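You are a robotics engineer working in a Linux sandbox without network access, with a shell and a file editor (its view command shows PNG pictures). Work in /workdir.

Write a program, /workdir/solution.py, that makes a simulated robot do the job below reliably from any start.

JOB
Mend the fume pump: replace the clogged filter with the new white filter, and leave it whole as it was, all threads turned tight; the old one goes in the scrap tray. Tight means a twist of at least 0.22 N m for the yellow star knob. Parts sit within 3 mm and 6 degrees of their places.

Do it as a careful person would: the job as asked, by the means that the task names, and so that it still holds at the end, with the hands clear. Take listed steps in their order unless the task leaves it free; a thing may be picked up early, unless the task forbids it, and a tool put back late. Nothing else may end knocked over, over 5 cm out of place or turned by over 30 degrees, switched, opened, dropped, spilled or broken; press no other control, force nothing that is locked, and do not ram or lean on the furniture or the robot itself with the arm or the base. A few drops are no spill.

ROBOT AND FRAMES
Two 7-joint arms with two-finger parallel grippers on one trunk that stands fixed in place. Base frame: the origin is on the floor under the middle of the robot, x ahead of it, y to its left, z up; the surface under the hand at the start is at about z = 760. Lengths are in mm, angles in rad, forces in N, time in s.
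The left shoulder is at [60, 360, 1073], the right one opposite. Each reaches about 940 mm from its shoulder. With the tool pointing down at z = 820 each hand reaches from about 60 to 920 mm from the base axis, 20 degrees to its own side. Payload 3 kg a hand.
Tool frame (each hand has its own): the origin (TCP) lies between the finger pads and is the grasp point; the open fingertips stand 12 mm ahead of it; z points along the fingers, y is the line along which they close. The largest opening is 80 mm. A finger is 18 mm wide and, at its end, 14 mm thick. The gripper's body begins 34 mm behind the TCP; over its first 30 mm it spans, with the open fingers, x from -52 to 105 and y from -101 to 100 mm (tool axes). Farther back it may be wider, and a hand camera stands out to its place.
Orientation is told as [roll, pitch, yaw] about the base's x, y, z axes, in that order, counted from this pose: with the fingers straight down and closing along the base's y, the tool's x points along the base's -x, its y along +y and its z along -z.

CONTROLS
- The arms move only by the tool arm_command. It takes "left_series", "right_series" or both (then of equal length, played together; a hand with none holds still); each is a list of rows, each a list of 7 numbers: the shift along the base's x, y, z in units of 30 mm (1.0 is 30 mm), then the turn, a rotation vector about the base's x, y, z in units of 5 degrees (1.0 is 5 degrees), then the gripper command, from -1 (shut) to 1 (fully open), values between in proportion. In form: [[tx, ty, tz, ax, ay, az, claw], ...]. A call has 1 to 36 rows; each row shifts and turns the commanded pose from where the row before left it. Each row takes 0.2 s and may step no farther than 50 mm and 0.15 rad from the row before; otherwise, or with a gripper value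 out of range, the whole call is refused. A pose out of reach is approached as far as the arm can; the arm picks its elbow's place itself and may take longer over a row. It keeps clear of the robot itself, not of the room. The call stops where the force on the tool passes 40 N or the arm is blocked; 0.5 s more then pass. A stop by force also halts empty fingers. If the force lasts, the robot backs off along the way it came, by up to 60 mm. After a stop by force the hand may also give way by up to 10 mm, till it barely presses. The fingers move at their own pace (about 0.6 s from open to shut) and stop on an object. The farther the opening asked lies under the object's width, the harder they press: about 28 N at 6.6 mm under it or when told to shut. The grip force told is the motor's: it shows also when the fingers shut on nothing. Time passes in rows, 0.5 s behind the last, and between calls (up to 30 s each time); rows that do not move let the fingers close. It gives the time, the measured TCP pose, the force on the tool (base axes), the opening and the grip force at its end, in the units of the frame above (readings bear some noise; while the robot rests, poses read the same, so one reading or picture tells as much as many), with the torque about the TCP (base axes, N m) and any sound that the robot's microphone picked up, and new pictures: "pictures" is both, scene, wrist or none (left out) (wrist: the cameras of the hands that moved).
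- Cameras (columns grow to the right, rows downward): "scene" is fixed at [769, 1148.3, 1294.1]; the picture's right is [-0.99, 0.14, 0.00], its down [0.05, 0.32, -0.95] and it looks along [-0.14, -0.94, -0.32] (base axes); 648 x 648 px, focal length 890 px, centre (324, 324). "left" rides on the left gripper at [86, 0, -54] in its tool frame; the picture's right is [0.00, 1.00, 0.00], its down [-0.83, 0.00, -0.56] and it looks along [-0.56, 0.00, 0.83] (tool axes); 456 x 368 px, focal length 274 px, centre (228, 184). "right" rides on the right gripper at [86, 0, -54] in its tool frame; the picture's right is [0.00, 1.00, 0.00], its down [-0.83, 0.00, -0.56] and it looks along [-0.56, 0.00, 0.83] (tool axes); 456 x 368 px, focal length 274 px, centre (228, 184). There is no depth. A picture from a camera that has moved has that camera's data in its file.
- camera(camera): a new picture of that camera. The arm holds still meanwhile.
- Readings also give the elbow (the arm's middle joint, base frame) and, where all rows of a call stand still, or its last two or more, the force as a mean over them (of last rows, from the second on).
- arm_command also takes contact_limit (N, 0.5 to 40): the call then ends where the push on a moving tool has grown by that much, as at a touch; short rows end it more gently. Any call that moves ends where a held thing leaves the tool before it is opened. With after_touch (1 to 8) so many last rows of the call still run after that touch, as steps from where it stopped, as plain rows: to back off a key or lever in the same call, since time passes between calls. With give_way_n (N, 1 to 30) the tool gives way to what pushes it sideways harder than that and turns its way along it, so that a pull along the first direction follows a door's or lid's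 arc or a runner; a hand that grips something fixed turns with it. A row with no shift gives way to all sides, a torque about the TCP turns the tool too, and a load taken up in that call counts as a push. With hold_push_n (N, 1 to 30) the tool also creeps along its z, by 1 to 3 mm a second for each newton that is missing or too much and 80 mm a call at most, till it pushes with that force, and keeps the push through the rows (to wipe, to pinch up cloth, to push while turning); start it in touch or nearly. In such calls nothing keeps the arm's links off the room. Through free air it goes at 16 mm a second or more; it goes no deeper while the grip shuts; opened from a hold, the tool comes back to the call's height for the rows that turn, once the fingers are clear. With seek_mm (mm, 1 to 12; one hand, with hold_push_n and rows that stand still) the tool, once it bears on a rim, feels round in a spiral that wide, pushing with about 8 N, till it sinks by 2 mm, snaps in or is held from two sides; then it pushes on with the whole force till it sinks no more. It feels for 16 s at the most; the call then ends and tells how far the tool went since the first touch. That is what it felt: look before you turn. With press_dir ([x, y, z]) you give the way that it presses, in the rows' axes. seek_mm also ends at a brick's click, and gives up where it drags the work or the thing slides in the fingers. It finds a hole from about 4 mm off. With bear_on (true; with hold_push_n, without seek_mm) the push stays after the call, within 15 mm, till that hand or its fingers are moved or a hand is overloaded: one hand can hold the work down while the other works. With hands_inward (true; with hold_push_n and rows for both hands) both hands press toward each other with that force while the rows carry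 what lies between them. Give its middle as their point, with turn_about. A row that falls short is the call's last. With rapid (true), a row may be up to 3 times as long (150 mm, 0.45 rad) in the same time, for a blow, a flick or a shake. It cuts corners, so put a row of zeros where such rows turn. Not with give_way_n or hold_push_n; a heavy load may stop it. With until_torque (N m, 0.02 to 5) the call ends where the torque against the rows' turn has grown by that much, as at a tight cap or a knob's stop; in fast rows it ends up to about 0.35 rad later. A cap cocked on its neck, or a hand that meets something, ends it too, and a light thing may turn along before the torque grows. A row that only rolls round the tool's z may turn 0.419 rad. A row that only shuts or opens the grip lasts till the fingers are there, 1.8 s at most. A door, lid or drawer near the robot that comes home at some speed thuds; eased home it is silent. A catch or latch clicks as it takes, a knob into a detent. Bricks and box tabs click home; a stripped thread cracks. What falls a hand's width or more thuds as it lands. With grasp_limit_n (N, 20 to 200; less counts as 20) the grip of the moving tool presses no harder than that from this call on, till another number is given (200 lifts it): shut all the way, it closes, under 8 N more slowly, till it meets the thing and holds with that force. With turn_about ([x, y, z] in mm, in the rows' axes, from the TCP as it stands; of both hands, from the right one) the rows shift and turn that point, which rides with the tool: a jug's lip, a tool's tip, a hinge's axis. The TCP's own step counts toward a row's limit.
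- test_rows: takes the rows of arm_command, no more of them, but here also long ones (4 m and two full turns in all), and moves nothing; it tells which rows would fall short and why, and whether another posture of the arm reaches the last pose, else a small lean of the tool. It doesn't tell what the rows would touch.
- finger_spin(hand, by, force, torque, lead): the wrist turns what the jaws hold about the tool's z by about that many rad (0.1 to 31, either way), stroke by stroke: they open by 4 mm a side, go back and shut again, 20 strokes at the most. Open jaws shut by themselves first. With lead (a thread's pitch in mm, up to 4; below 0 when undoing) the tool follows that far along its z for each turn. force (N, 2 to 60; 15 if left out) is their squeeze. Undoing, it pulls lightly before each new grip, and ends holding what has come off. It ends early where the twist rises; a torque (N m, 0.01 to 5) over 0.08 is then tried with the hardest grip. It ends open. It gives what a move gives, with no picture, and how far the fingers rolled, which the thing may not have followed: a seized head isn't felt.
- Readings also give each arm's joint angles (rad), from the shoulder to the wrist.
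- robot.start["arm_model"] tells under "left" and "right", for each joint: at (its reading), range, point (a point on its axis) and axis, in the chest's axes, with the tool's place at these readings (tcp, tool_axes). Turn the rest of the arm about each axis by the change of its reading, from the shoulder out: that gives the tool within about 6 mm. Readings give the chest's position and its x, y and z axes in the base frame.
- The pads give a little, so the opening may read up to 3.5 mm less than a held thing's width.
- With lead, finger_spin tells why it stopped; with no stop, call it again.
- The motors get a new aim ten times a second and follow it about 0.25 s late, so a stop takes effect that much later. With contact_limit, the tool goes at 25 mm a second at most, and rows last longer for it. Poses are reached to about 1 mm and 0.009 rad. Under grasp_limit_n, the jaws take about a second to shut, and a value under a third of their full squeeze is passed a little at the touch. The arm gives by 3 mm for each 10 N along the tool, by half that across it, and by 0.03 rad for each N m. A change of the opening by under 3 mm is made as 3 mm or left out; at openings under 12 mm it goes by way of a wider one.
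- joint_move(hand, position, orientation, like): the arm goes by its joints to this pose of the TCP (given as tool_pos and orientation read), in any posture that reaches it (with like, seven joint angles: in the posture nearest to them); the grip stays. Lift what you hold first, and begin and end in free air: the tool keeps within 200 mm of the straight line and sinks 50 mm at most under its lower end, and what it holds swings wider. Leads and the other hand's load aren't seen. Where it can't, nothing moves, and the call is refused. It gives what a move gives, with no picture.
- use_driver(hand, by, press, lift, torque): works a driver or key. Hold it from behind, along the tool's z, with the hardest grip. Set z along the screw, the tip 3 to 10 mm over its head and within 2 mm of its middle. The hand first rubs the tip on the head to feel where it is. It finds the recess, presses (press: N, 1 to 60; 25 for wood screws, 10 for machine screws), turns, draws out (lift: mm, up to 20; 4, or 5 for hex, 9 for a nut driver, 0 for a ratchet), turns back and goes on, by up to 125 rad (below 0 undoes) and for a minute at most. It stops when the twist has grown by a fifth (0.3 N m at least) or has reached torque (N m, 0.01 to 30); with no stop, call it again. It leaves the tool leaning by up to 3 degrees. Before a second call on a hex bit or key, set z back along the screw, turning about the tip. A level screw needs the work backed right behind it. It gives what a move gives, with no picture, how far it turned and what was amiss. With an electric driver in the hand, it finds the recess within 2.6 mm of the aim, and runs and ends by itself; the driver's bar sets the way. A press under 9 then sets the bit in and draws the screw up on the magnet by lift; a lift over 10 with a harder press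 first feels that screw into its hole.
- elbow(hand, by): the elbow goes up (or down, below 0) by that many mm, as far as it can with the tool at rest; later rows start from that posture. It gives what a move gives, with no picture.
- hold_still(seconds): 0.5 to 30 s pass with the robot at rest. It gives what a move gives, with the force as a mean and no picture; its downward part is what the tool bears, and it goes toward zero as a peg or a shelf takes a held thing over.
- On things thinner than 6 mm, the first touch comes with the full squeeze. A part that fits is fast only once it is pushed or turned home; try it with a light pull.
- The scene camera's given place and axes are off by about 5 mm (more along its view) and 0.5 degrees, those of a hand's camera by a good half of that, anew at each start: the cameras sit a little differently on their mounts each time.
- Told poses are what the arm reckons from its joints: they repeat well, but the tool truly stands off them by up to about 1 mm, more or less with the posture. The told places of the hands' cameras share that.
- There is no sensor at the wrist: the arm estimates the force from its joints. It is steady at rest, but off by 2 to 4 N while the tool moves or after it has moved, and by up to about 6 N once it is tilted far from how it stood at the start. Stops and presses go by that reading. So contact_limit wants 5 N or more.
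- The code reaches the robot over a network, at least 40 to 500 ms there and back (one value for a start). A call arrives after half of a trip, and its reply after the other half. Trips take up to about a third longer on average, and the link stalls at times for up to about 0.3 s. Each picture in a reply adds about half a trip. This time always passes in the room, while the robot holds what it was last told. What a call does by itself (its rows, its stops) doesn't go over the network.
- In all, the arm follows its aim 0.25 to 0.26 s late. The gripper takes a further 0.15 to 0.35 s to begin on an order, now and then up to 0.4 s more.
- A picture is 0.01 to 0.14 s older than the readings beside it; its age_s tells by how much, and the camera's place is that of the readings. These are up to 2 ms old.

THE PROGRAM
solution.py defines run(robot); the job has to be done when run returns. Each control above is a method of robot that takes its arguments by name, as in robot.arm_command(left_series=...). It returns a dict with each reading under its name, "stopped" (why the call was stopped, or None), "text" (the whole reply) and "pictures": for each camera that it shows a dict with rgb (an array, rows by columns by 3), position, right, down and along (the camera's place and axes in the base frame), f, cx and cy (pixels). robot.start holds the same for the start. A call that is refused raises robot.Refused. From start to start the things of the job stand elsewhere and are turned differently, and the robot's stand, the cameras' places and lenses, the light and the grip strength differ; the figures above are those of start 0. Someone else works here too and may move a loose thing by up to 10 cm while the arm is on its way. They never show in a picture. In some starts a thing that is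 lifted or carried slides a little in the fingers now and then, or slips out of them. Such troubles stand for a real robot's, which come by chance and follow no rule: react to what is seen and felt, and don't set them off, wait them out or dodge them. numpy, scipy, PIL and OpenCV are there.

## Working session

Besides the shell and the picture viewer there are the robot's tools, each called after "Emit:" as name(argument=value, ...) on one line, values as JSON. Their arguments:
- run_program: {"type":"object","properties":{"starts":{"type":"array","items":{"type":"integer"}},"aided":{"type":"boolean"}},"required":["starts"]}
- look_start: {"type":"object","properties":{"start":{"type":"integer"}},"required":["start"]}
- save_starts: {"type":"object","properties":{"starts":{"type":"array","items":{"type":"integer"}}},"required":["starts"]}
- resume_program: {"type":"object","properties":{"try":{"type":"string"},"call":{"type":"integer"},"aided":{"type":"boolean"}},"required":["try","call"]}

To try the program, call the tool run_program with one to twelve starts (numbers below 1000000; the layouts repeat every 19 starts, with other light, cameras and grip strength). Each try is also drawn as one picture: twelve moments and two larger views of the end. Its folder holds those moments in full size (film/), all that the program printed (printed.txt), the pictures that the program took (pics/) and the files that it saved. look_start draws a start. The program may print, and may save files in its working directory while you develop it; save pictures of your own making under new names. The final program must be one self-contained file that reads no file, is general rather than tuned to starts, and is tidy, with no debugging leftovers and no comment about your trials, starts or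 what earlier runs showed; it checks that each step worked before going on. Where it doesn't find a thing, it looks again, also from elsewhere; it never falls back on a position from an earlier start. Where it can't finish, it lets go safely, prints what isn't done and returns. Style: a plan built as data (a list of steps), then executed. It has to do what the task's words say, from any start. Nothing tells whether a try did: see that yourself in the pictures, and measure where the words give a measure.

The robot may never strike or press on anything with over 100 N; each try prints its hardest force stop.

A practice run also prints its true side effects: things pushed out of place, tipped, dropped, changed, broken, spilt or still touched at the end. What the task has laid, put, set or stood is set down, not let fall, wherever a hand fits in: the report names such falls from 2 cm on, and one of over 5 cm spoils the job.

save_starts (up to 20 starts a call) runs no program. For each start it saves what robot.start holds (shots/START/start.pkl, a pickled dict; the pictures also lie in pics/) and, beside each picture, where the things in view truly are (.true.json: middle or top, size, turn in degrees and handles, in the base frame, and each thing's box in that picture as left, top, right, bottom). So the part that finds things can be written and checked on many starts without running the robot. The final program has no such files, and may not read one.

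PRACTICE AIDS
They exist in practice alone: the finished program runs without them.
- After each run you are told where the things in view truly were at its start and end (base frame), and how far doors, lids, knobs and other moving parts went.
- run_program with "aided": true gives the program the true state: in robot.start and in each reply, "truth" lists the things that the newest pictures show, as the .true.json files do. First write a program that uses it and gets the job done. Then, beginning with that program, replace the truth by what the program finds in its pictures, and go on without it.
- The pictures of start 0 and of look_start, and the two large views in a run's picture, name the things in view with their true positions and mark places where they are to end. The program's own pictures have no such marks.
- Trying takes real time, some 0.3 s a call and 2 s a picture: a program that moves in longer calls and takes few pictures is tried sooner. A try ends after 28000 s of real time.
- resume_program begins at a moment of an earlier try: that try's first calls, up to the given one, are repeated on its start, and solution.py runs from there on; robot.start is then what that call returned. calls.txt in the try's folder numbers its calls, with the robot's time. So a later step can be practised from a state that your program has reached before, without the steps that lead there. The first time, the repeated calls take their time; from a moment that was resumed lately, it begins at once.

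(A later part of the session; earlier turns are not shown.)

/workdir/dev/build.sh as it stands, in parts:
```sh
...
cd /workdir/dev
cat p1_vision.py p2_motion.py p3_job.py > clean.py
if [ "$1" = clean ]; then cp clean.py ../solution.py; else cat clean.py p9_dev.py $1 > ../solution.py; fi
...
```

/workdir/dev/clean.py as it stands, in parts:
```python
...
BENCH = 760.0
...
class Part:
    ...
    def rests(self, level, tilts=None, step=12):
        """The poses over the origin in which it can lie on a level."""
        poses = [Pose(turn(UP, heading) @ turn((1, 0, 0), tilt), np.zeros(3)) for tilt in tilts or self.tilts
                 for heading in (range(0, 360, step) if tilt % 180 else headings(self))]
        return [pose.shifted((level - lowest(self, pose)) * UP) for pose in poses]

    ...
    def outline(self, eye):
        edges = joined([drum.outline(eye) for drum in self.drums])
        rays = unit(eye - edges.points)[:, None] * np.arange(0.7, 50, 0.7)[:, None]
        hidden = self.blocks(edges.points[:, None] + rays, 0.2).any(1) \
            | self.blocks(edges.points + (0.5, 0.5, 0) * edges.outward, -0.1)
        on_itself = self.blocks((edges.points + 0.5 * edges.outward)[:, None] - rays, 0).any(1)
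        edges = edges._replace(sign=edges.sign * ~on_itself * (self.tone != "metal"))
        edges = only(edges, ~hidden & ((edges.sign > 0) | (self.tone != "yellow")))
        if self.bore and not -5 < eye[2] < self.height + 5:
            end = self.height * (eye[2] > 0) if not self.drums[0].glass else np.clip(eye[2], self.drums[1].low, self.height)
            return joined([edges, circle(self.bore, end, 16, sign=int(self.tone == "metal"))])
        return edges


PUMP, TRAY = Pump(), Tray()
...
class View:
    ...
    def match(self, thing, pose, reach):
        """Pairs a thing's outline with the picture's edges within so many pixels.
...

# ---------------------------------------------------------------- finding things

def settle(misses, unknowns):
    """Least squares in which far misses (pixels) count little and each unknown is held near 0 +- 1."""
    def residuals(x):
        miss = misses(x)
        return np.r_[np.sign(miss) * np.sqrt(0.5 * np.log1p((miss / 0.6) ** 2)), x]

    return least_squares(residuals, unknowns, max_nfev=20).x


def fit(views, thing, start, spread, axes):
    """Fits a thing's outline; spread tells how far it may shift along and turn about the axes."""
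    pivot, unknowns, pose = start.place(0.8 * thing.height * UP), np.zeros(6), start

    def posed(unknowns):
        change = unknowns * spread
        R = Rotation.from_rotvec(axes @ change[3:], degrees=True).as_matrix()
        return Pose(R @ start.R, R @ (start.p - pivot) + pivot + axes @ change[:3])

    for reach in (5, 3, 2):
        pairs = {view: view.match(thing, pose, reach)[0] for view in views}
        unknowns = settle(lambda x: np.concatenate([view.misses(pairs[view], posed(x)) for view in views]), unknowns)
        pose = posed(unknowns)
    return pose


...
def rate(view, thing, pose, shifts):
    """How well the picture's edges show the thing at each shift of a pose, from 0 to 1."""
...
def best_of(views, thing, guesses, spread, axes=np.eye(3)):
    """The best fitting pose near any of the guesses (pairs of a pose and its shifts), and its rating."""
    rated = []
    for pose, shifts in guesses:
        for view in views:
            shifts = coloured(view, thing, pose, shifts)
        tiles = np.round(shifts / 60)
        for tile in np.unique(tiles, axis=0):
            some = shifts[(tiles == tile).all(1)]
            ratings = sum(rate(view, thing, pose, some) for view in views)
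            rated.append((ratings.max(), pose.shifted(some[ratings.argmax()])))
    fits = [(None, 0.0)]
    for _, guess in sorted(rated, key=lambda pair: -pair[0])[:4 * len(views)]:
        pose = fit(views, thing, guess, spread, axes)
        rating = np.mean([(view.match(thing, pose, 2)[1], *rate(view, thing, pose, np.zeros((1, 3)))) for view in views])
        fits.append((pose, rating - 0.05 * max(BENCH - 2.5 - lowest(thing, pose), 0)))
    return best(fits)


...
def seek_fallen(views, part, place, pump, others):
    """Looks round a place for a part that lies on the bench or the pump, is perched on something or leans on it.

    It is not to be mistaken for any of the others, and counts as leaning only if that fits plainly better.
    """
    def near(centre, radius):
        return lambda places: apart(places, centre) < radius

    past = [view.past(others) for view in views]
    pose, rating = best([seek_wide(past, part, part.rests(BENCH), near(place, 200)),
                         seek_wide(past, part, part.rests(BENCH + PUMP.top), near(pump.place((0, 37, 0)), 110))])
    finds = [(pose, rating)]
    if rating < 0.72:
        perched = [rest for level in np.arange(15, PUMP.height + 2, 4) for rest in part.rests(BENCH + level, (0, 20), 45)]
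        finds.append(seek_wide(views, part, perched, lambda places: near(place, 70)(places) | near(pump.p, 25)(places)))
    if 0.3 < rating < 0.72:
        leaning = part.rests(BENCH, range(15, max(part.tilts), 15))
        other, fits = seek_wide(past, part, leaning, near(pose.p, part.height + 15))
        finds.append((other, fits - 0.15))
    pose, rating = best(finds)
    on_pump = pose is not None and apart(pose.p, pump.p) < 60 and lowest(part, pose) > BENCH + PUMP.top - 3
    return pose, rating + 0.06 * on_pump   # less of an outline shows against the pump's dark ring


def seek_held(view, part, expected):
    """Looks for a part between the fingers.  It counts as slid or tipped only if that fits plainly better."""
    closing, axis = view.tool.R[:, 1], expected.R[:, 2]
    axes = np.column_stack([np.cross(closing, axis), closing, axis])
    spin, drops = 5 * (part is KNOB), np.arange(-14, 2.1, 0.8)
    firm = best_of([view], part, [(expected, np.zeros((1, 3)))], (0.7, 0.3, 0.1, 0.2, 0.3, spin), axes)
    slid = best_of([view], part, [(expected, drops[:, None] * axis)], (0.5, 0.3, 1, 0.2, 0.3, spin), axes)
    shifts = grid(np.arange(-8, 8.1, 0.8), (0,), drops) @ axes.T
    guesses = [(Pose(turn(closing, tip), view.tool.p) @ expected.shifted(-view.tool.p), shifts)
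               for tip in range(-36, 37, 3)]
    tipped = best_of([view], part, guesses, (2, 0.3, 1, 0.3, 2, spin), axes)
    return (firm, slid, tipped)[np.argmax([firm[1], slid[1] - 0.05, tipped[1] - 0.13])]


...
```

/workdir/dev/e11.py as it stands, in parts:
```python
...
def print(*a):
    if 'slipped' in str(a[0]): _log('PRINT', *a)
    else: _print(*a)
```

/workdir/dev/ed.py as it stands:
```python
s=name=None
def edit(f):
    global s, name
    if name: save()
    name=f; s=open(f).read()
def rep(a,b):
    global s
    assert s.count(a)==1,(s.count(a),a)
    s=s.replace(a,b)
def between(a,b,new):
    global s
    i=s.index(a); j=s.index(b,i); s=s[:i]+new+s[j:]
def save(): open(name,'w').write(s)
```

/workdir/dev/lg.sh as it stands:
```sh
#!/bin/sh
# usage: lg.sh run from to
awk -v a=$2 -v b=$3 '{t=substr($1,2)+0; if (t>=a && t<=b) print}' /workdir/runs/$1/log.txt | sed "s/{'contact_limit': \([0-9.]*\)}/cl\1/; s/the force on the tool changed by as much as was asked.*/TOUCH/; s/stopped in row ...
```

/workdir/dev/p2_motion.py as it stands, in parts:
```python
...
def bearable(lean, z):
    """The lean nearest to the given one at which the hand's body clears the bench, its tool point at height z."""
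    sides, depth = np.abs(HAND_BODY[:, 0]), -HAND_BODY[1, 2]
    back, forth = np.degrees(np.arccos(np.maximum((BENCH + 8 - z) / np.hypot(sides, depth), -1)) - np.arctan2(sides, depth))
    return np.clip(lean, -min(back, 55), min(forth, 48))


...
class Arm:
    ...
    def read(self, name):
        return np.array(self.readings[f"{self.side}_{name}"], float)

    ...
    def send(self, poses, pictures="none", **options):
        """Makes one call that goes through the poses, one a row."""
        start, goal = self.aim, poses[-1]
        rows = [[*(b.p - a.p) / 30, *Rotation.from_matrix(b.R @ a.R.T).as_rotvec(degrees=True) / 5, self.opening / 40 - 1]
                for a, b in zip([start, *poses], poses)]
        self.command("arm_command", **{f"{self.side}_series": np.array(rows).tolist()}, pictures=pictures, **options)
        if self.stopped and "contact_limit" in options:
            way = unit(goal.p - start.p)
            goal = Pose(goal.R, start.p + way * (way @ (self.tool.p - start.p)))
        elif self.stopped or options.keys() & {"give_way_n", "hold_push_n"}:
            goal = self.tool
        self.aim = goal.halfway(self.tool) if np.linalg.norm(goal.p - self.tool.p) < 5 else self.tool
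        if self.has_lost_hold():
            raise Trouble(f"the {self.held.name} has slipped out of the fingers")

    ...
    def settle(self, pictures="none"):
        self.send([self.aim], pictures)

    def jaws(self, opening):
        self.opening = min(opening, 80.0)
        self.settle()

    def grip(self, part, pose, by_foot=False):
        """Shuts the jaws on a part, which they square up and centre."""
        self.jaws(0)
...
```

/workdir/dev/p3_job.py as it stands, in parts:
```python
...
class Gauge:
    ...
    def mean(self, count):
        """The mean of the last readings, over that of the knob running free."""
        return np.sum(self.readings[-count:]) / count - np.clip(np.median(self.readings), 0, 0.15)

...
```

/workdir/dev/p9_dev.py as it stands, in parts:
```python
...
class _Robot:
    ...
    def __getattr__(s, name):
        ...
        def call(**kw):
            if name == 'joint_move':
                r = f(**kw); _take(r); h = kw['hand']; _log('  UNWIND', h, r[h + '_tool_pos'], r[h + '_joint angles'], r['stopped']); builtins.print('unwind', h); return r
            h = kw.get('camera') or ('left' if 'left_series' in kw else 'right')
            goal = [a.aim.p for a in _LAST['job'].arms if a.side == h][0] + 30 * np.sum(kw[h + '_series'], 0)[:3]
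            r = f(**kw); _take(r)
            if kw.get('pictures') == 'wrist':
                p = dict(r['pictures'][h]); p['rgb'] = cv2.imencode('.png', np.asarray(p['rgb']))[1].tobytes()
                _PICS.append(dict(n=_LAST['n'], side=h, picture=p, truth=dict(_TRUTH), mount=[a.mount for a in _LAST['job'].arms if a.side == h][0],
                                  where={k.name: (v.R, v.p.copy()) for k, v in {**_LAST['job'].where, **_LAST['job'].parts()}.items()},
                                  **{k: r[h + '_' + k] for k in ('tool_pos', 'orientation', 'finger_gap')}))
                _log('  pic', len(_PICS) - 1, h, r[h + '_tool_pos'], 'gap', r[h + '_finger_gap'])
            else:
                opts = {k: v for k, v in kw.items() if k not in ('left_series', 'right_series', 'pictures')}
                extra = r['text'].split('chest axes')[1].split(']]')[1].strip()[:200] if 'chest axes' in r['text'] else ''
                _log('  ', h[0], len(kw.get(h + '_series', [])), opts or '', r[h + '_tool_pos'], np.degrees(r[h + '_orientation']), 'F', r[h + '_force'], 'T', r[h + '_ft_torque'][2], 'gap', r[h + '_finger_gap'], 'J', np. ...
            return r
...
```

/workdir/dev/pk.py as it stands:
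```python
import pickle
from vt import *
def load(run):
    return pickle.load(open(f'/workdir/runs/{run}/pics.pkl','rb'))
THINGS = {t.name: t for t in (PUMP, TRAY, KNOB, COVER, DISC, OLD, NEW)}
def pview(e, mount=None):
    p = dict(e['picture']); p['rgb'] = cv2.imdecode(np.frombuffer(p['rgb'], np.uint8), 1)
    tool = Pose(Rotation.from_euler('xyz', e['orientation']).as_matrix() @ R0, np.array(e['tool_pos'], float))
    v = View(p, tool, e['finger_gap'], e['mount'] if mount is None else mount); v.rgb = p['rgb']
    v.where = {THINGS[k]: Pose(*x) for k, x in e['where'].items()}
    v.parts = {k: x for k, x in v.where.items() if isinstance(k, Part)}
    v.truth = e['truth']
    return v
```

```bash
cd /workdir/dev; python3 - <<'E'
from ed import *
edit('p2_motion.py')
rep('''        self.opening = min(opening, 80.0)
        self.settle()
''','''        self.opening = min(opening, 80.0)
        self.settle()
        if self.stopped:   # a stop halts the fingers too
            self.settle()
''')
save()
E
sed -i "s/extra = r\['text'\].split('chest axes')\[1\].split('\]\]')\[1\].strip()\[:200\]/extra = ' '.join(l for l in r['text'].split('chest axes')[1].split(']]')[1].strip().split('\\\\n') if not l.startswith(('stop', 'force stops')))[:200]/" p9_dev.py; grep -n "extra =" p9_dev.py; ./build.sh; awk 'length>120{print FILENAME": "FNR": "length}' p1_vision.py p2_motion.py p3_job.py; python3 -m pyflakes clean.py 2>&1 | head; python3 -m flake8 --version; python3 -m vulture --version
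```

```text
37:                extra = ' '.join(l for l in r['text'].split('chest axes')[1].split(']]')[1].strip().split('\n') if not l.startswith(('stop', 'force stops')))[:200] if 'chest axes' in r['text'] else ''
1521 ../solution.py
p1_vision.py: 253: 124
p1_vision.py: 446: 121
p1_vision.py: 493: 122
p2_motion.py: 25: 124
p2_motion.py: 158: 122
python3.13: No module named pyflakes
python3.13: No module named flake8
python3.13: No module named vulture
```

```bash
cd /workdir/dev; python3 - <<'E'
from ed import *
edit('p1_vision.py')
rep('''            end = self.height * (eye[2] > 0) if not self.drums[0].glass else np.clip(eye[2], self.drums[1].low, self.height)
''','''            end = np.clip(eye[2], self.drums[1].low * self.drums[0].glass, self.height)
''')
rep('''        rating = np.mean([(view.match(thing, pose, 2)[1], *rate(view, thing, pose, np.zeros((1, 3)))) for view in views])
''','''        rating = np.mean([(view.match(thing, pose, 2)[1], *rate(view, thing, pose, NO_SHIFT)) for view in views])
''')
rep('''firm = best_of([view], part, [(expected, np.zeros((1, 3)))]''','''firm = best_of([view], part, [(expected, NO_SHIFT)]''')
rep('''# ---------------------------------------------------------------- finding things

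def settle(''','''# ---------------------------------------------------------------- finding things

NO_SHIFT = np.zeros((1, 3))


def solve(''')
import ed
ed.s = ed.s.replace('settle(lambda','solve(lambda').replace('settle(misses','solve(misses')
rep('''        perched = [rest for level in np.arange(15, PUMP.height + 2, 4) for rest in part.rests(BENCH + level, (0, 20), 45)]
''','''        levels = BENCH + np.arange(15, PUMP.height + 2, 4)
        perched = [rest for level in levels for rest in part.rests(level, (0, 20), 45)]
''')
edit('p2_motion.py')
rep('''    back, forth = np.degrees(np.arccos(np.maximum((BENCH + 8 - z) / np.hypot(sides, depth), -1)) - np.arctan2(sides, depth))
''','''    drop = np.maximum((BENCH + 8 - z) / np.hypot(sides, depth), -1)
    back, forth = np.degrees(np.arccos(drop) - np.arctan2(sides, depth))
''')
rep('''        rows = [[*(b.p - a.p) / 30, *Rotation.from_matrix(b.R @ a.R.T).as_rotvec(degrees=True) / 5, self.opening / 40 - 1]
''','''        claw = self.opening / 40 - 1
        rows = [[*(b.p - a.p) / 30, *Rotation.from_matrix(b.R @ a.R.T).as_rotvec(degrees=True) / 5, claw]
''')
save()
E
./build.sh;  awk 'length>120{print FILENAME": "FNR": "length}' p1_vision.py p2_motion.py p3_job.py
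python3 - <<'E'
import ast,re
src=open('/workdir/dev/clean.py').read(); t=ast.parse(src)
names=set()
for n in ast.walk(t):
    if isinstance(n,(ast.FunctionDef,ast.ClassDef)): names.add(n.name)
    if isinstance(n,ast.Name) and isinstance(n.ctx,ast.Store): names.add(n.id)
    if isinstance(n,ast.Attribute) and isinstance(n.ctx,ast.Store): names.add(n.attr)
    if isinstance(n,ast.alias): names.add(n.asname or n.name)
    if isinstance(n,ast.arg): names.add(n.arg)
print([n for n in sorted(names) if len(re.findall(r'\b'+n+r'\b',src))<2])
E
OMP_NUM_THREADS=1 timeout 500 python3 mock.py 0 | tail -2
```

```text
1527 ../solution.py
['__matmul__', 'run']
The pump is mended.
0 [735.  20.] t=537 calls=250 pics=40 tq=0.56 fir(-54,-176)y18l30 dir(-90,-295)y8l0 cor(-55,-455)y-7l0 knr(10,-295)y7l0
```

Emit:
run_program(starts=[312,313,314,315,316,317,318,319,320,321,322,323])

```text
start 312: the program ran to its end; ended at 647 s after 270 calls; force stops 0; side effects: none; picture: runs/024_start312/film.png
truly, at the start (base frame, mm): white filter middle [733.0, -190.0, 782.0], turned 110.0 degrees; clamp disc middle [685.0, 20.0, 877.0], turned -90.0 degrees; clear cover middle [685.0, 20.0, 861.0], turned -90.0 degrees; yellow star knob middle [685.0, 20.0, 912.0], turned -90.0 degrees; clogged filter middle [685.0, 20.0, 848.0], turned -90.0 degrees; scrap tray top [715.0, 265.0, 762.0], turned -90.0 degrees; scrap tray middle [715.0, 265.0, 770.0], turned -90.0 degrees; magnifying glass middle [1030.0, -60.0, 1129.0], turned -90.0 degrees
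truly, at the end (base frame, mm): white filter middle [685.0, 20.0, 848.0], turned 89.0 degrees; clamp disc middle [684.0, 20.0, 877.0], turned -91.0 degrees; clear cover middle [685.0, 20.0, 860.0], turned -102.0 degrees; yellow star knob middle [684.0, 19.0, 912.0], turned -45.0 degrees; clogged filter middle [713.0, 265.0, 784.0], turned -69.0 degrees; scrap tray top [715.0, 265.0, 762.0], turned -90.0 degrees
truly, parts that move: cell tester button slides from 0 (shut) to 7 (open) mm: -0 at the start, -0 to -0 on the way, -0 at the end; parts scale tare button slides from 0 (shut) to 2 (open) mm: -0 at the start, -0 to -0 on the way, -0 at the end; reflow plate dial turns from 0 (shut) to 120 (open) degrees: 0 at the start, 0 to 0 on the way, 0 at the end; cell tester contact slides from 0 (shut) to 7 (open) mm: -0 at the start, -0 to -0 on the way, -0 at the end
[647] The pump is mended.

start 313: the program ran to its end; ended at 569 s after 220 calls; force stops 0; side effects: pump disc is still touched; picture: runs/024_start313/film.png
truly, at the start (base frame, mm): white filter middle [784.0, -102.0, 782.0], turned -153.0 degrees; clamp disc middle [785.0, 20.0, 877.0], turned -90.0 degrees; clear cover middle [785.0, 20.0, 861.0], turned -90.0 degrees; yellow star knob middle [785.0, 20.0, 912.0], turned -90.0 degrees; clogged filter middle [785.0, 20.0, 848.0], turned -90.0 degrees; scrap tray top [815.0, 265.0, 762.0], turned -90.0 degrees; scrap tray middle [815.0, 265.0, 770.0], turned -90.0 degrees; fume pump middle [785.0, 57.0, 836.0], turned -90.0 degrees; cross screwdriver middle [925.0, 260.0, 772.0], turned -87.0 degrees
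truly, at the end (base frame, mm): white filter middle [784.0, 18.0, 848.0], turned 174.0 degrees; clamp disc middle [427.0, -480.0, 1082.0], turned -135.0 degrees; clear cover middle [789.0, -397.0, 800.0], turned -122.0 degrees; yellow star knob middle [739.0, -231.0, 771.0], turned -49.0 degrees; clogged filter middle [813.0, 266.0, 784.0], turned -74.0 degrees; scrap tray top [815.0, 265.0, 762.0], turned -90.0 degrees
truly, parts that move: cell tester button slides from 0 (shut) to 7 (open) mm: -0 at the start, -0 to -0 on the way, -0 at the end; parts scale tare button slides from 0 (shut) to 2 (open) mm: -0 at the start, -0 to -0 on the way, -0 at the end; reflow plate dial turns from 0 (shut) to 120 (open) degrees: 0 at the start, 0 to 0 on the way, 0 at the end; cell tester contact slides from 0 (shut) to 7 (open) mm: -0 at the start, -0 to -0 on the way, -0 at the end
[482] Trouble with the step 'put the clamp disc back': the fingers did not get hold of the clamp disc.
[494] Trouble with the step 'put the clamp disc back': the fingers did not get hold of the clamp disc.
[509] Trouble with the step 'put the clamp disc back': the fingers did not get hold of the clamp disc.
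[524] Trouble with the step 'put the clamp disc back': the fingers did not get hold of the clamp disc.
[537] Trouble with the step 'put the clamp disc back': the fingers did not get hold of the clamp disc.
[552] Trouble with the step 'put the clamp disc back': the fingers did not get hold of the clamp disc.
[564] Trouble with the step 'put the clamp disc back': the fingers did not get hold of the clamp disc.
[569] Not done: put the clamp disc back; put the cover back; screw the knob on tight.

start 314: the program ran to its end; ended at 602 s after 278 calls; force stops 0; side effects: none; picture: runs/024_start314/film.png
truly, at the start (base frame, mm): white filter middle [692.0, -257.0, 782.0], turned -141.0 degrees; clamp disc middle [785.0, -80.0, 877.0], turned -90.0 degrees; clear cover middle [785.0, -80.0, 861.0], turned -90.0 degrees; yellow star knob middle [785.0, -80.0, 912.0], turned -90.0 degrees; clogged filter middle [785.0, -80.0, 848.0], turned -90.0 degrees; scrap tray top [815.0, 165.0, 762.0], turned -90.0 degrees; scrap tray middle [815.0, 165.0, 770.0], turned -90.0 degrees; fume pump middle [785.0, -43.0, 836.0], turned -90.0 degrees
truly, at the end (base frame, mm): white filter middle [783.0, -82.0, 848.0], turned -145.0 degrees; clamp disc middle [784.0, -81.0, 877.0], turned -93.0 degrees; clear cover middle [784.0, -82.0, 860.0], turned -83.0 degrees; yellow star knob middle [784.0, -81.0, 912.0], turned 15.0 degrees; clogged filter middle [813.0, 166.0, 784.0], turned -73.0 degrees; scrap tray top [815.0, 165.0, 762.0], turned -90.0 degrees
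truly, parts that move: cell tester button slides from 0 (shut) to 7 (open) mm: -0 at the start, -0 to -0 on the way, -0 at the end; parts scale tare button slides from 0 (shut) to 2 (open) mm: -0 at the start, -0 to -0 on the way, -0 at the end; reflow plate dial turns from 0 (shut) to 120 (open) degrees: 0 at the start, 0 to 0 on the way, 0 at the end; cell tester contact slides from 0 (shut) to 7 (open) mm: -0 at the start, -0 to -0 on the way, -0 at the end
[380] Trouble with the step 'put the cover back': the clear cover has slipped out of the fingers.
[602] The pump is mended.

start 315: the program ran to its end; ended at 563 s after 249 calls; force stops 0; side effects: none; picture: runs/024_start315/film.png
truly, at the start (base frame, mm): white filter middle [641.0, -216.0, 782.0], turned -8.0 degrees; clamp disc middle [635.0, -80.0, 877.0], turned -90.0 degrees; clear cover middle [635.0, -80.0, 861.0], turned -90.0 degrees; yellow star knob middle [635.0, -80.0, 912.0], turned -90.0 degrees; clogged filter middle [635.0, -80.0, 848.0], turned -90.0 degrees; scrap tray top [665.0, 165.0, 762.0], turned -90.0 degrees; sticky notes middle [990.0, 240.0, 1125.0], turned -90.0 degrees; scrap tray middle [665.0, 165.0, 770.0], turned -90.0 degrees; parts scale tare button middle [784.0, 305.0, 779.0], slid to -0.0 (shut 0.0, open 2.0); insulating tape middle [990.0, 380.0, 1129.0], turned -90.0 degrees; insulating tape middle [990.0, 379.0, 1148.0], turned -90.0 degrees; insulating tape middle [990.0, 378.0, 1167.0], turned -90.0 degrees; cross screwdriver middle [775.0, 160.0, 772.0], turned -87.0 degrees; pliers middle [842.0, 170.0, 768.0], turned -96.0 degrees; hex key middle [765.0, -240.0, 762.0], turned -85.0 degrees; parts scale middle [870.0,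 360.0, 769.0], turned -90.0 degrees
truly, at the end (base frame, mm): white filter middle [634.0, -81.0, 848.0], turned 8.0 degrees; clamp disc middle [634.0, -81.0, 877.0], turned -20.0 degrees; clear cover middle [634.0, -81.0, 860.0], turned -87.0 degrees; yellow star knob middle [634.0, -81.0, 912.0], turned 22.0 degrees; clogged filter middle [660.0, 167.0, 784.0], turned -66.0 degrees; scrap tray top [665.0, 165.0, 762.0], turned -90.0 degrees
truly, parts that move: parts scale tare button slides from 0 (shut) to 2 (open) mm: -0 at the start, -0 to -0 on the way, -0 at the end; cell tester button slides from 0 (shut) to 7 (open) mm: -0 at the start, -0 to -0 on the way, -0 at the end; reflow plate dial turns from 0 (shut) to 120 (open) degrees: 0 at the start, 0 to 0 on the way, 0 at the end; cell tester contact slides from 0 (shut) to 7 (open) mm: -0 at the start, -0 to -0 on the way, -0 at the end
[563] The pump is mended.

start 316: the program ran to its end; ended at 491 s after 244 calls; force stops 0; side effects: none; picture: runs/024_start316/film.png
truly, at the start (base frame, mm): white filter middle [774.0, -230.0, 782.0], turned 152.0 degrees; clamp disc middle [735.0, -80.0, 877.0], turned -90.0 degrees; clear cover middle [735.0, -80.0, 861.0], turned -90.0 degrees; yellow star knob middle [735.0, -80.0, 912.0], turned -90.0 degrees; clogged filter middle [735.0, -80.0, 848.0], turned -90.0 degrees; scrap tray top [765.0, 165.0, 762.0], turned -90.0 degrees; scrap tray middle [765.0, 165.0, 770.0], turned -90.0 degrees; fume pump middle [735.0, -43.0, 836.0], turned -90.0 degrees
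truly, at the end (base frame, mm): white filter middle [735.0, -81.0, 848.0], turned 143.0 degrees; clamp disc middle [735.0, -81.0, 877.0], turned -31.0 degrees; clear cover middle [735.0, -81.0, 860.0], turned -89.0 degrees; yellow star knob middle [734.0, -81.0, 912.0], turned 22.0 degrees; clogged filter middle [763.0, 167.0, 784.0], turned -73.0 degrees; scrap tray top [765.0, 165.0, 762.0], turned -90.0 degrees
truly, parts that move: cell tester button slides from 0 (shut) to 7 (open) mm: -0 at the start, -0 to -0 on the way, -0 at the end; parts scale tare button slides from 0 (shut) to 2 (open) mm: -0 at the start, -0 to -0 on the way, -0 at the end; reflow plate dial turns from 0 (shut) to 120 (open) degrees: 0 at the start, 0 to 0 on the way, 0 at the end; cell tester contact slides from 0 (shut) to 7 (open) mm: -0 at the start, -0 to -0 on the way, -0 at the end
[491] The pump is mended.

start 317: the program ran to its end; ended at 550 s after 255 calls; force stops 0; side effects: none; picture: runs/024_start317/film.png
truly, at the start (base frame, mm): white filter middle [798.0, -163.0, 782.0], turned 11.0 degrees; clamp disc middle [735.0, 20.0, 877.0], turned -90.0 degrees; clear cover middle [735.0, 20.0, 861.0], turned -90.0 degrees; yellow star knob middle [735.0, 20.0, 912.0], turned -90.0 degrees; clogged filter middle [735.0, 20.0, 848.0], turned -90.0 degrees; scrap tray top [765.0, 265.0, 762.0], turned -90.0 degrees; scrap tray middle [765.0, 265.0, 770.0], turned -90.0 degrees; fume pump middle [735.0, 57.0, 836.0], turned -90.0 degrees
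truly, at the end (base frame, mm): white filter middle [736.0, 17.0, 848.0], turned 23.0 degrees; clamp disc middle [736.0, 18.0, 877.0], turned -85.0 degrees; clear cover middle [736.0, 18.0, 860.0], turned -92.0 degrees; yellow star knob middle [736.0, 17.0, 912.0], turned 25.0 degrees; clogged filter middle [764.0, 267.0, 784.0], turned -71.0 degrees; scrap tray top [766.0, 265.0, 762.0], turned -90.0 degrees
truly, parts that move: cell tester button slides from 0 (shut) to 7 (open) mm: -0 at the start, -0 to -0 on the way, -0 at the end; parts scale tare button slides from 0 (shut) to 2 (open) mm: -0 at the start, -0 to -0 on the way, -0 at the end; reflow plate dial turns from 0 (shut) to 120 (open) degrees: 0 at the start, 0 to 0 on the way, 0 at the end; cell tester contact slides from 0 (shut) to 7 (open) mm: -0 at the start, -0 to -0 on the way, -0 at the end
[550] The pump is mended.

start 318: the program ran to its end; ended at 564 s after 254 calls; force stops 0; side effects: none; picture: runs/024_start318/film.png
truly, at the start (base frame, mm): white filter middle [632.0, -142.0, 782.0], turned 171.0 degrees; clamp disc middle [685.0, -30.0, 877.0], turned -90.0 degrees; clear cover middle [685.0, -30.0, 861.0], turned -90.0 degrees; yellow star knob middle [685.0, -30.0, 912.0], turned -90.0 degrees; clogged filter middle [685.0, -30.0, 848.0], turned -90.0 degrees; scrap tray top [715.0, 215.0, 762.0], turned -90.0 degrees; scrap tray middle [715.0, 215.0, 770.0], turned -90.0 degrees; fume pump middle [685.0, 7.0, 836.0], turned -90.0 degrees
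truly, at the end (base frame, mm): clear cover middle [685.0, -31.0, 860.0], turned -92.0 degrees; yellow star knob middle [684.0, -31.0, 912.0], turned 24.0 degrees; clogged filter middle [712.0, 216.0, 784.0], turned -70.0 degrees; scrap tray top [715.0, 215.0, 762.0], turned -90.0 degrees
truly, parts that move: cell tester button slides from 0 (shut) to 7 (open) mm: -0 at the start, -0 to -0 on the way, -0 at the end; parts scale tare button slides from 0 (shut) to 2 (open) mm: -0 at the start, -0 to -0 on the way, -0 at the end; reflow plate dial turns from 0 (shut) to 120 (open) degrees: 0 at the start, 0 to 0 on the way, 0 at the end
[564] The pump is mended.

start 319: the program ran to its end; ended at 540 s after 248 calls; force stops 0; side effects: none; picture: runs/024_start319/film.png
truly, at the start (base frame, mm): white filter middle [694.0, -210.0, 782.0], turned 64.0 degrees; clamp disc middle [735.0, -80.0, 877.0], turned -90.0 degrees; clear cover middle [735.0, -80.0, 861.0], turned -90.0 degrees; yellow star knob middle [735.0, -80.0, 912.0], turned -90.0 degrees; clogged filter middle [735.0, -80.0, 848.0], turned -90.0 degrees; scrap tray top [765.0, 165.0, 762.0], turned -90.0 degrees; scrap tray middle [765.0, 165.0, 770.0], turned -90.0 degrees; marker pen middle [865.0, -400.0, 769.0], turned -94.0 degrees
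truly, at the end (base frame, mm): white filter middle [734.0, -82.0, 848.0], turned 72.0 degrees; clamp disc middle [734.0, -81.0, 877.0], turned -89.0 degrees; clear cover middle [734.0, -81.0, 860.0], turned -92.0 degrees; yellow star knob middle [734.0, -81.0, 912.0], turned 18.0 degrees; clogged filter middle [764.0, 166.0, 784.0], turned -72.0 degrees; scrap tray top [765.0, 165.0, 762.0], turned -90.0 degrees
truly, parts that move: cell tester button slides from 0 (shut) to 7 (open) mm: -0 at the start, -0 to -0 on the way, -0 at the end; parts scale tare button slides from 0 (shut) to 2 (open) mm: -0 at the start, -0 to -0 on the way, -0 at the end; reflow plate dial turns from 0 (shut) to 120 (open) degrees: 0 at the start, 0 to 0 on the way, 0 at the end
[540] The pump is mended.

start 320: the program ran to its end; ended at 520 s after 256 calls; force stops 0; side effects: none; picture: runs/024_start320/film.png
truly, at the start (base frame, mm): white filter middle [658.0, -195.0, 782.0], turned 65.0 degrees; clamp disc middle [635.0, -30.0, 877.0], turned -90.0 degrees; clear cover middle [635.0, -30.0, 861.0], turned -90.0 degrees; yellow star knob middle [635.0, -30.0, 912.0], turned -90.0 degrees; clogged filter middle [635.0, -30.0, 848.0], turned -90.0 degrees; scrap tray top [665.0, 215.0, 762.0], turned -90.0 degrees; scrap tray middle [665.0, 215.0, 770.0], turned -90.0 degrees; parts scale tare button middle [784.0, 355.0, 779.0], slid to -0.0 (shut 0.0, open 2.0); cross screwdriver middle [775.0, 210.0, 772.0], turned -87.0 degrees; pliers middle [842.0, 220.0, 768.0], turned -96.0 degrees; marker pen middle [765.0, -350.0, 769.0], turned -94.0 degrees; hex key middle [765.0, -190.0, 762.0], turned -85.0 degrees; parts scale middle [870.0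, 410.0, 769.0], turned -90.0 degrees; fume pump middle [635.0, 7.0, 836.0], turned -90.0 degrees; nut middle [797.0, 81.0, 765.0], turned -90.0 degrees; nut middle [802.0, 66.0, 765.0], turned -70.0 degrees
truly, at the end (base frame, mm): white filter middle [635.0, -31.0, 848.0], turned 88.0 degrees; clamp disc middle [635.0, -31.0, 877.0], turned -84.0 degrees; clear cover middle [635.0, -30.0, 860.0], turned -94.0 degrees; yellow star knob middle [635.0, -30.0, 912.0], turned 16.0 degrees; clogged filter middle [666.0, 216.0, 784.0], turned -68.0 degrees; scrap tray top [665.0, 215.0, 762.0], turned -90.0 degrees
truly, parts that move: parts scale tare button slides from 0 (shut) to 2 (open) mm: -0 at the start, -0 to -0 on the way, -0 at the end; cell tester button slides from 0 (shut) to 7 (open) mm: -0 at the start, -0 to -0 on the way, -0 at the end; reflow plate dial turns from 0 (shut) to 120 (open) degrees: 0 at the start, 0 to 0 on the way, 0 at the end; cell tester contact slides from 0 (shut) to 7 (open) mm: -0 at the start, -0 to -0 on the way, -0 at the end
[520] The pump is mended.

start 321: the program ran to its end; ended at 522 s after 263 calls; force stops 0; side effects: none; picture: runs/024_start321/film.png
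truly, at the start (base frame, mm): white filter middle [732.0, -111.0, 782.0], turned -152.0 degrees; clamp disc middle [685.0, 20.0, 877.0], turned -90.0 degrees; clear cover middle [685.0, 20.0, 861.0], turned -90.0 degrees; yellow star knob middle [685.0, 20.0, 912.0], turned -90.0 degrees; clogged filter middle [685.0, 20.0, 848.0], turned -90.0 degrees; scrap tray top [715.0, 265.0, 762.0], turned -90.0 degrees; scrap tray middle [715.0, 265.0, 770.0], turned -90.0 degrees; fume pump middle [685.0, 57.0, 836.0], turned -90.0 degrees; magnifying glass middle [1030.0, -60.0, 1129.0], turned -90.0 degrees; hex key middle [815.0, -140.0, 762.0], turned -85.0 degrees; marker pen middle [815.0, -300.0, 769.0], turned -94.0 degrees; cross screwdriver middle [825.0, 260.0, 772.0], turned -87.0 degrees; pasted lamp board middle [880.0, -280.0, 762.0], turned -98.0 degrees; nut middle [847.0, 131.0, 765.0], turned -90.0 degrees; nut middle [852.0, 116.0, 765.0], turned -70.0 degrees
truly, at the end (base frame, mm): white filter middle [685.0, 20.0, 848.0], turned -152.0 degrees; clamp disc middle [685.0, 20.0, 877.0], turned -81.0 degrees; clear cover middle [685.0, 19.0, 860.0], turned -91.0 degrees; yellow star knob middle [685.0, 19.0, 912.0], turned 7.0 degrees; clogged filter middle [713.0, 266.0, 784.0], turned -69.0 degrees; scrap tray top [715.0, 265.0, 762.0], turned -90.0 degrees
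truly, parts that move: cell tester button slides from 0 (shut) to 7 (open) mm: -0 at the start, -0 to -0 on the way, -0 at the end; parts scale tare button slides from 0 (shut) to 2 (open) mm: -0 at the start, -0 to -0 on the way, -0 at the end; reflow plate dial turns from 0 (shut) to 120 (open) degrees: 0 at the start, 0 to 0 on the way, 0 at the end; cell tester contact slides from 0 (shut) to 7 (open) mm: -0 at the start, -0 to -0 on the way, -0 at the end
[522] The pump is mended.

start 322: the program ran to its end; ended at 550 s after 249 calls; force stops 0; side effects: none; picture: runs/024_start322/film.png
truly, at the start (base frame, mm): white filter middle [657.0, -217.0, 782.0], turned 6.0 degrees; clamp disc middle [735.0, 20.0, 877.0], turned -90.0 degrees; clear cover middle [735.0, 20.0, 861.0], turned -90.0 degrees; yellow star knob middle [735.0, 20.0, 912.0], turned -90.0 degrees; clogged filter middle [735.0, 20.0, 848.0], turned -90.0 degrees; scrap tray top [765.0, 265.0, 762.0], turned -90.0 degrees; scrap tray middle [765.0, 265.0, 770.0], turned -90.0 degrees
truly, at the end (base frame, mm): white filter middle [735.0, 18.0, 848.0], turned 21.0 degrees; clamp disc middle [735.0, 18.0, 877.0], turned 49.0 degrees; clear cover middle [735.0, 18.0, 860.0], turned -91.0 degrees; yellow star knob middle [734.0, 18.0, 912.0], turned 21.0 degrees; clogged filter middle [762.0, 265.0, 784.0], turned -71.0 degrees; scrap tray top [766.0, 265.0, 762.0], turned -90.0 degrees
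truly, parts that move: cell tester button slides from 0 (shut) to 7 (open) mm: -0 at the start, -0 to -0 on the way, -0 at the end; parts scale tare button slides from 0 (shut) to 2 (open) mm: -0 at the start, -0 to -0 on the way, -0 at the end; reflow plate dial turns from 0 (shut) to 120 (open) degrees: 0 at the start, 0 to 0 on the way, 0 at the end; cell tester contact slides from 0 (shut) to 7 (open) mm: -0 at the start, -0 to -0 on the way, -0 at the end
[550] The pump is mended.

start 323: the program ran to its end; ended at 520 s after 259 calls; force stops 0; side effects: none; picture: runs/024_start323/film.png
truly, at the start (base frame, mm): white filter middle [681.0, -156.0, 782.0], turned 121.0 degrees; clamp disc middle [735.0, 20.0, 877.0], turned -90.0 degrees; clear cover middle [735.0, 20.0, 861.0], turned -90.0 degrees; yellow star knob middle [735.0, 20.0, 912.0], turned -90.0 degrees; clogged filter middle [735.0, 20.0, 848.0], turned -90.0 degrees; scrap tray top [765.0, 265.0, 762.0], turned -90.0 degrees
truly, at the end (base frame, mm): white filter middle [734.0, 19.0, 848.0], turned 133.0 degrees; clamp disc middle [735.0, 19.0, 877.0], turned -78.0 degrees; clear cover middle [735.0, 19.0, 860.0], turned -88.0 degrees; yellow star knob middle [734.0, 19.0, 912.0], turned 17.0 degrees; clogged filter middle [759.0, 265.0, 784.0], turned -71.0 degrees; scrap tray top [765.0, 265.0, 762.0], turned -90.0 degrees
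truly, parts that move: cell tester button slides from 0 (shut) to 7 (open) mm: -0 at the start, -0 to -0 on the way, -0 at the end; parts scale tare button slides from 0 (shut) to 2 (open) mm: -0 at the start, -0 to -0 on the way, -0 at the end; reflow plate dial turns from 0 (shut) to 120 (open) degrees: 0 at the start, 0 to 0 on the way, 0 at the end; cell tester contact slides from 0 (shut) to 7 (open) mm: -0 at the start, -0 to -0 on the way, -0 at the end
[520] The pump is mended.
```

```bash
cd /workdir/dev; ./lg.sh 024_start313 468 497 190; grep -n "clamp disc" ../runs/024_start313/log.txt | cut -c1-140 | head -8; ./lg.sh 024_start313 560 570 190
```

```text
[468.8 #171] r 2 [784.5,18.7,917.3] [ 0. -30.9 27.4] F [-0.2,-1.0,-0.8] T 0.04 gap 67.0 J [ 0.2 0.9 0.3 -0.5] e[ 0.2 -0.1 -0.4] 
[469.8 #172] pic 27 right [784.5,18.7,917.1] gap 67.0
[469.8 #172] seek_near fume pump [785.3 17.9 835.5] head -1 tilt 0.0 r=0.75 (0.0s) 
[469.8 #172] seek_near white filter [784. 18.1 847.6] head -24 tilt 0.0 r=0.61 (0.1s) 
[469.8 #172] STEP put the clamp disc back
[474.8 #173] r 17 [839.2,-215.1,822.0] [ 0. -14.9 -39.4] F [2.1,-1.7,0.8] T 0.04 gap 44.0 J [ 0.2 1. 0. -0.3] e[ 0.1 -0.1 0.5] 
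[475.8 #174] pic 28 right [839.1,-215.5,821.9] gap 44.0
[475.8 #174] seek_near clamp disc [ 839. -215.3 766.9] head 32 tilt 0.0 r=0.72 (0.1s) 
[477.2 #175] r 1 [839.4,-215.3,807.1] [ 0. -14.9 -39.4] F [1.6,-1.3,0.9] T -0.04 gap 44.0 J [ 0.2 1.1 0. -0.3] e[ 0.4 -0. 0.6] 
[479.7 #176] r 8 cl8 [839.0,-215.2,776.3] [ 0. -14.8 -39.4] F [2.3,-1.7,0.9] T 0.11 gap 44.0 J [ 0.2 1.1 0. -0.3] 
[481.6 #177] r 1 [839.0,-215.2,776.0] [ 0. -14.8 -39.4] F [2.3,-1.8,0.9] T 0.11 gap 41.4 J [ 0.2 1.1 0. -0.3] e[-0.1 0. -0.4] 
[481.6 #177] PRINT Trouble with the step 'put the clamp disc back': the fingers did not get hold of the clamp disc.
[483.3 #178] r 1 [839.0,-215.1,776.0] [ 0. -14.8 -39.4] F [2.4,-1.7,0.8] T 0.11 gap 80.0 J [ 0.2 1.1 0. -0.3] e[-0. 0.1 -0.2] 
[485.2 #179] r 5 [838.7,-215.9,953.0] [ 0. -14.8 -39.4] F [-0.3,-1.2,-0.3] T 0.09 gap 80.0 J [ 0.2 0.8 0. -0.3] e[-0.3 -0.7 0.6] 
[485.2 #179] STEP put the clamp disc back
[487.2 #180] r 4 [838.9,-215.0,821.1] [ 0. -15.2 -39.4] F [2.2,-0.9,-0.9] T 0.0 gap 44.0 J [ 0.2 1. 0. -0.3] e[-0.1 0.3 -0.4] 
[488.3 #181] pic 29 right [839.1,-215.0,821.2] gap 44.0
[488.3 #181] seek_near clamp disc [ 839.3 -215.3 766.9] head 32 tilt 0.0 r=0.69 (0.1s) 
[489.6 #182] r 1 [839.3,-214.7,806.6] [ 0. -15.2 -39.4] F [0.8,-0.3,2.1] T 0.09 gap 44.0 J [ 0.2 1.1 0. -0.3] e[-0. 0.6 0.1] 
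[492.1 #183] r 8 cl8 [839.5,-214.5,776.3] [ 0. -15.2 -39.5] F [0.7,-1.0,0.7] T 0.06 gap 44.0 J [ 0.2 1.1 0. -0.3] 
[494.1 #184] r 1 [839.3,-214.5,775.9] [ -0.1 -15.2 -39.4] F [0.7,-1.1,1.1] T 0.05 gap 41.6 J [ 0.2 1.1 0. -0.3] e[-0.1 0.3 -0.5] 
[494.1 #184] PRINT Trouble with the step 'put the clamp disc back': the fingers did not get hold of the clamp disc.
[495.7 #185] r 1 [839.3,-214.5,775.9] [ -0.1 -15.2 -39.4] F [0.7,-1.1,1.0] T 0.05 gap 80.0 J [ 0.2 1.1 0. -0.3] e[-0.1 0.1 -0.2] 
145:[342.1 #120] STEP set the clamp disc aside
149:[347.7 #122] seek_near clamp disc [784.7  17.8 876.8] head -1 tilt 0.0 r=0.68 (0.1s) 
156:[361.7 #128] seek_held clamp disc [ 839.7 -215.4  813.3] head 32 tilt 0.1 r=0.73 (0.5s) 
162:[370.5 #133] seek_near clamp disc [ 839.1 -215.   766.9] head 32 tilt 0.0 r=0.73 (0.1s) 
224:[469.8 #172] STEP put the clamp disc back
227:[475.8 #174] seek_near clamp disc [ 839.  -215.3  766.9] head 32 tilt 0.0 r=0.72 (0.1s) 
231:[481.6 #177] PRINT Trouble with the step 'put the clamp disc back': the fingers did not get hold of the clamp disc.
234:[485.2 #179] STEP put the clamp disc back
[560.0 #217] r 1 [843.1,-214.7,806.5] [ 0.2 -15.1 60.8] F [1.2,0.3,0.5] T 0.05 gap 44.0 J [-0.2 1.1 0.5 -0.3] e[0.1 0.3 0. ] 
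[562.5 #218] r 8 cl8 [843.0,-214.7,776.4] [ -0.3 -15.1 60.9] F [0.3,0.5,1.2] T 0.12 gap 44.0 J [-0.1 1.2 0.5 -0.3] 
[564.3 #219] r 1 [842.9,-214.9,776.0] [ -0.3 -15.1 60.9] F [0.3,0.4,1.2] T 0.11 gap 41.4 J [-0.1 1.2 0.5 -0.3] e[-0.1 -0.1 -0.5] 
[564.3 #219] PRINT Trouble with the step 'put the clamp disc back': the fingers did not get hold of the clamp disc.
[569.2 #220] r 19 [429.4,-479.8,1089.7] [ 0.1 0.3 -0.2] F [-0.1,-0.4,0.0] T 0.02 gap 41.4 J [-0.7 -0.5 0.4 0.2] e[-0.6 0.2 -0.3] 
[569.2 #220] PRINT Not done: put the clamp disc back; put the cover back; screw the knob on tight.
```

```bash
cd /workdir/dev; cat sh.py | head -40; ./lg.sh 024_start314 372 425 170
```

```text
from pk import *
import sys
ims=[]
for a in sys.argv[2:]:
    run,t=a.split(':'); P=load(run); v=pview(P[int(t)])
    ims.append(draw(v,list(v.parts.items()) if sys.argv[1]=='d' else [],scale=1))
sheet(ims,3)
[372.9 #155] r 16 [735.1,-490.5,886.3] [ 0.1 0. -11.3] F [0.0,0.1,-0.3] T 0.03 gap 52.8 J [ 0.1 0.7 -0.3 0.3] e[ 0.1 -0.7 0.3] 
[373.7 #156] pic 35 right [735.2,-490.2,886.3] gap 52.8
[373.7 #156] seek_near clear cover [ 735.4 -489.8 800.2] head -30 tilt 0.0 r=0.73 (0.1s) 
[374.8 #157] r 1 [735.5,-490.2,871.4] [ 0.1 0. -10.8] F [-1.1,0.0,-1.1] T 0.07 gap 52.8 J [ 0.1 0.7 -0.3 0.3] e[ 0.1 -0.4 0.4] 
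[377.0 #158] r 8 cl8 [735.6,-490.3,840.7] [ 0.1 0. -10.8] F [-0.6,1.1,-0.6] T 0.13 gap 52.8 J [ 0.1 0.7 -0.3 0.3] 
[378.8 #159] r 1 [735.6,-490.2,840.8] [ 0.1 0. -10.8] F [-1.0,0.9,-0.5] T 0.13 gap 26.6 J [ 0.1 0.7 -0.3 0.3] e[ 0.1 -0.1 -0.1] 
[380.0 #160] r 18 [735.2,-490.2,946.7] [ 0.1 0. -10.8] F [-2.3,0.4,-0.6] T 0.11 gap 0.0 J [ 0.1 0.6 -0.3 0.2] e[ -43.3 -417.5 -67.2] row4 the held thing left the tool; th
[380.0 #160] PRINT Trouble with the step 'put the cover back': the clear cover has slipped out of the fingers.
[381.4 #161] r 1 [735.4,-490.1,947.2] [ 0.1 0. -10.8] F [-2.4,0.3,-0.8] T 0.1 gap 79.8 J [ 0.1 0.6 -0.3 0.2] e[0.2 0.1 0.5] 
[382.2 #162] r 1 [735.5,-490.3,952.2] [ 0.1 0. -10.8] F [-0.7,-0.1,-3.1] T 0.08 gap 79.8 J [ 0.1 0.6 -0.3 0.2] e[ 0.2 -0.2 -0.2] 
[383.9 #163] r 5 [690.3,-444.4,1029.0] [ -0.2 0.1 -46. ] F [-0.3,1.3,-0.5] T 0.04 gap 79.8 J [ 0.3 0.3 -0.4 0.2] e[-0.5 -0. -1. ] 
[384.7 #164] pic 36 right [690.5,-444.1,1029.4] gap 79.8
[388.2 #165] r 14 [697.0,-542.2,1029.8] [ 0. -0.1 54.3] F [-1.7,-0.1,-1.4] T -0.06 gap 79.8 J [-0.1 0.4 -0.2 0.1] e[-0.8 -0.3 -0.2] 
[389.1 #166] pic 37 right [697.1,-542.4,1029.4] gap 79.8
[389.1 #166] seek_fallen clear cover [ 746.3 -524.3 799.2] head 7 tilt 0.3 r=0.81 (10.8s) 
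[389.1 #166] STEP put the cover back
[403.4 #167] r 13 [746.8,-524.3,887.2] [ 0.2 -0.1 -13.5] F [-3.4,1.3,1.2] T 0.0 gap 52.8 J [ 0.1 0.7 -0.4 0.3] e[0.3 0.2 1.2] 
[404.2 #168] pic 38 right [746.7,-524.4,886.6] gap 52.8
[404.2 #168] seek_near clear cover [ 745.3 -524.1 800.2] head 15 tilt 0.0 r=0.74 (0.1s) 
[405.2 #169] r 1 [745.7,-523.7,870.9] [ 0.2 -0.1 -13.5] F [-1.1,3.0,-1.3] T 0.08 gap 52.8 J [ 0.1 0.7 -0.4 0.3] e[ 0.4 0.4 -0.1] 
[407.5 #170] r 8 cl8 [745.4,-523.8,841.5] [ 0.2 -0.1 -13.5] F [-1.1,-0.6,-1.3] T 0.11 gap 52.8 J [ 0. 0.8 -0.3 0.3] 
[409.4 #171] r 1 [745.4,-523.9,841.5] [ -0.1 -0.1 -13.5] F [-1.5,-0.3,0.1] T 0.1 gap 26.9 J [ 0. 0.8 -0.3 0.3] e[-0. -0.1 0.2] 
[413.9 #172] r 19 [777.6,-72.2,1014.7] [-0.2 0. 21.9] F [-1.9,-0.1,-1.8] T 0.11 gap 26.9 J [ 0.5 0.9 -0.2 0.1] e[-0.3 0.8 0.1] 
[414.8 #173] pic 39 right [777.4,-72.9,1013.8] gap 26.9
[414.8 #173] seek_held clear cover [778. -73.1 972.5] head 50 tilt 0.1 r=0.69 (0.7s) 
[414.8 #173] seek_near fume pump [784.1 -80.3 835.5] head 0 tilt 0.0 r=0.63 (0.1s) 
[416.7 #174] r 1 [783.6,-80.2,1014.3] [-0.1 0. 20.8] F [-2.5,0.0,-1.8] T 0.0 gap 26.9 J [ 0.5 0.9 -0.2 0.1] e[ 0.1 0.1 -0.3] 
[417.5 #175] pic 40 right [783.5,-80.2,1014.3] gap 26.9
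[417.5 #175] seek_held clear cover [783.8 -80.6 972.9] head 49 tilt 0.2 r=0.73 (0.7s) 
[419.2 #176] r 1 [783.7,-80.2,1003.1] [-0.1 0. 21.3] F [-0.7,-0.3,-2.3] T 0.02 gap 26.9 J [ 0.5 0.9 -0.2 0.1] e[ 0.1 -0. 0.3] 
```

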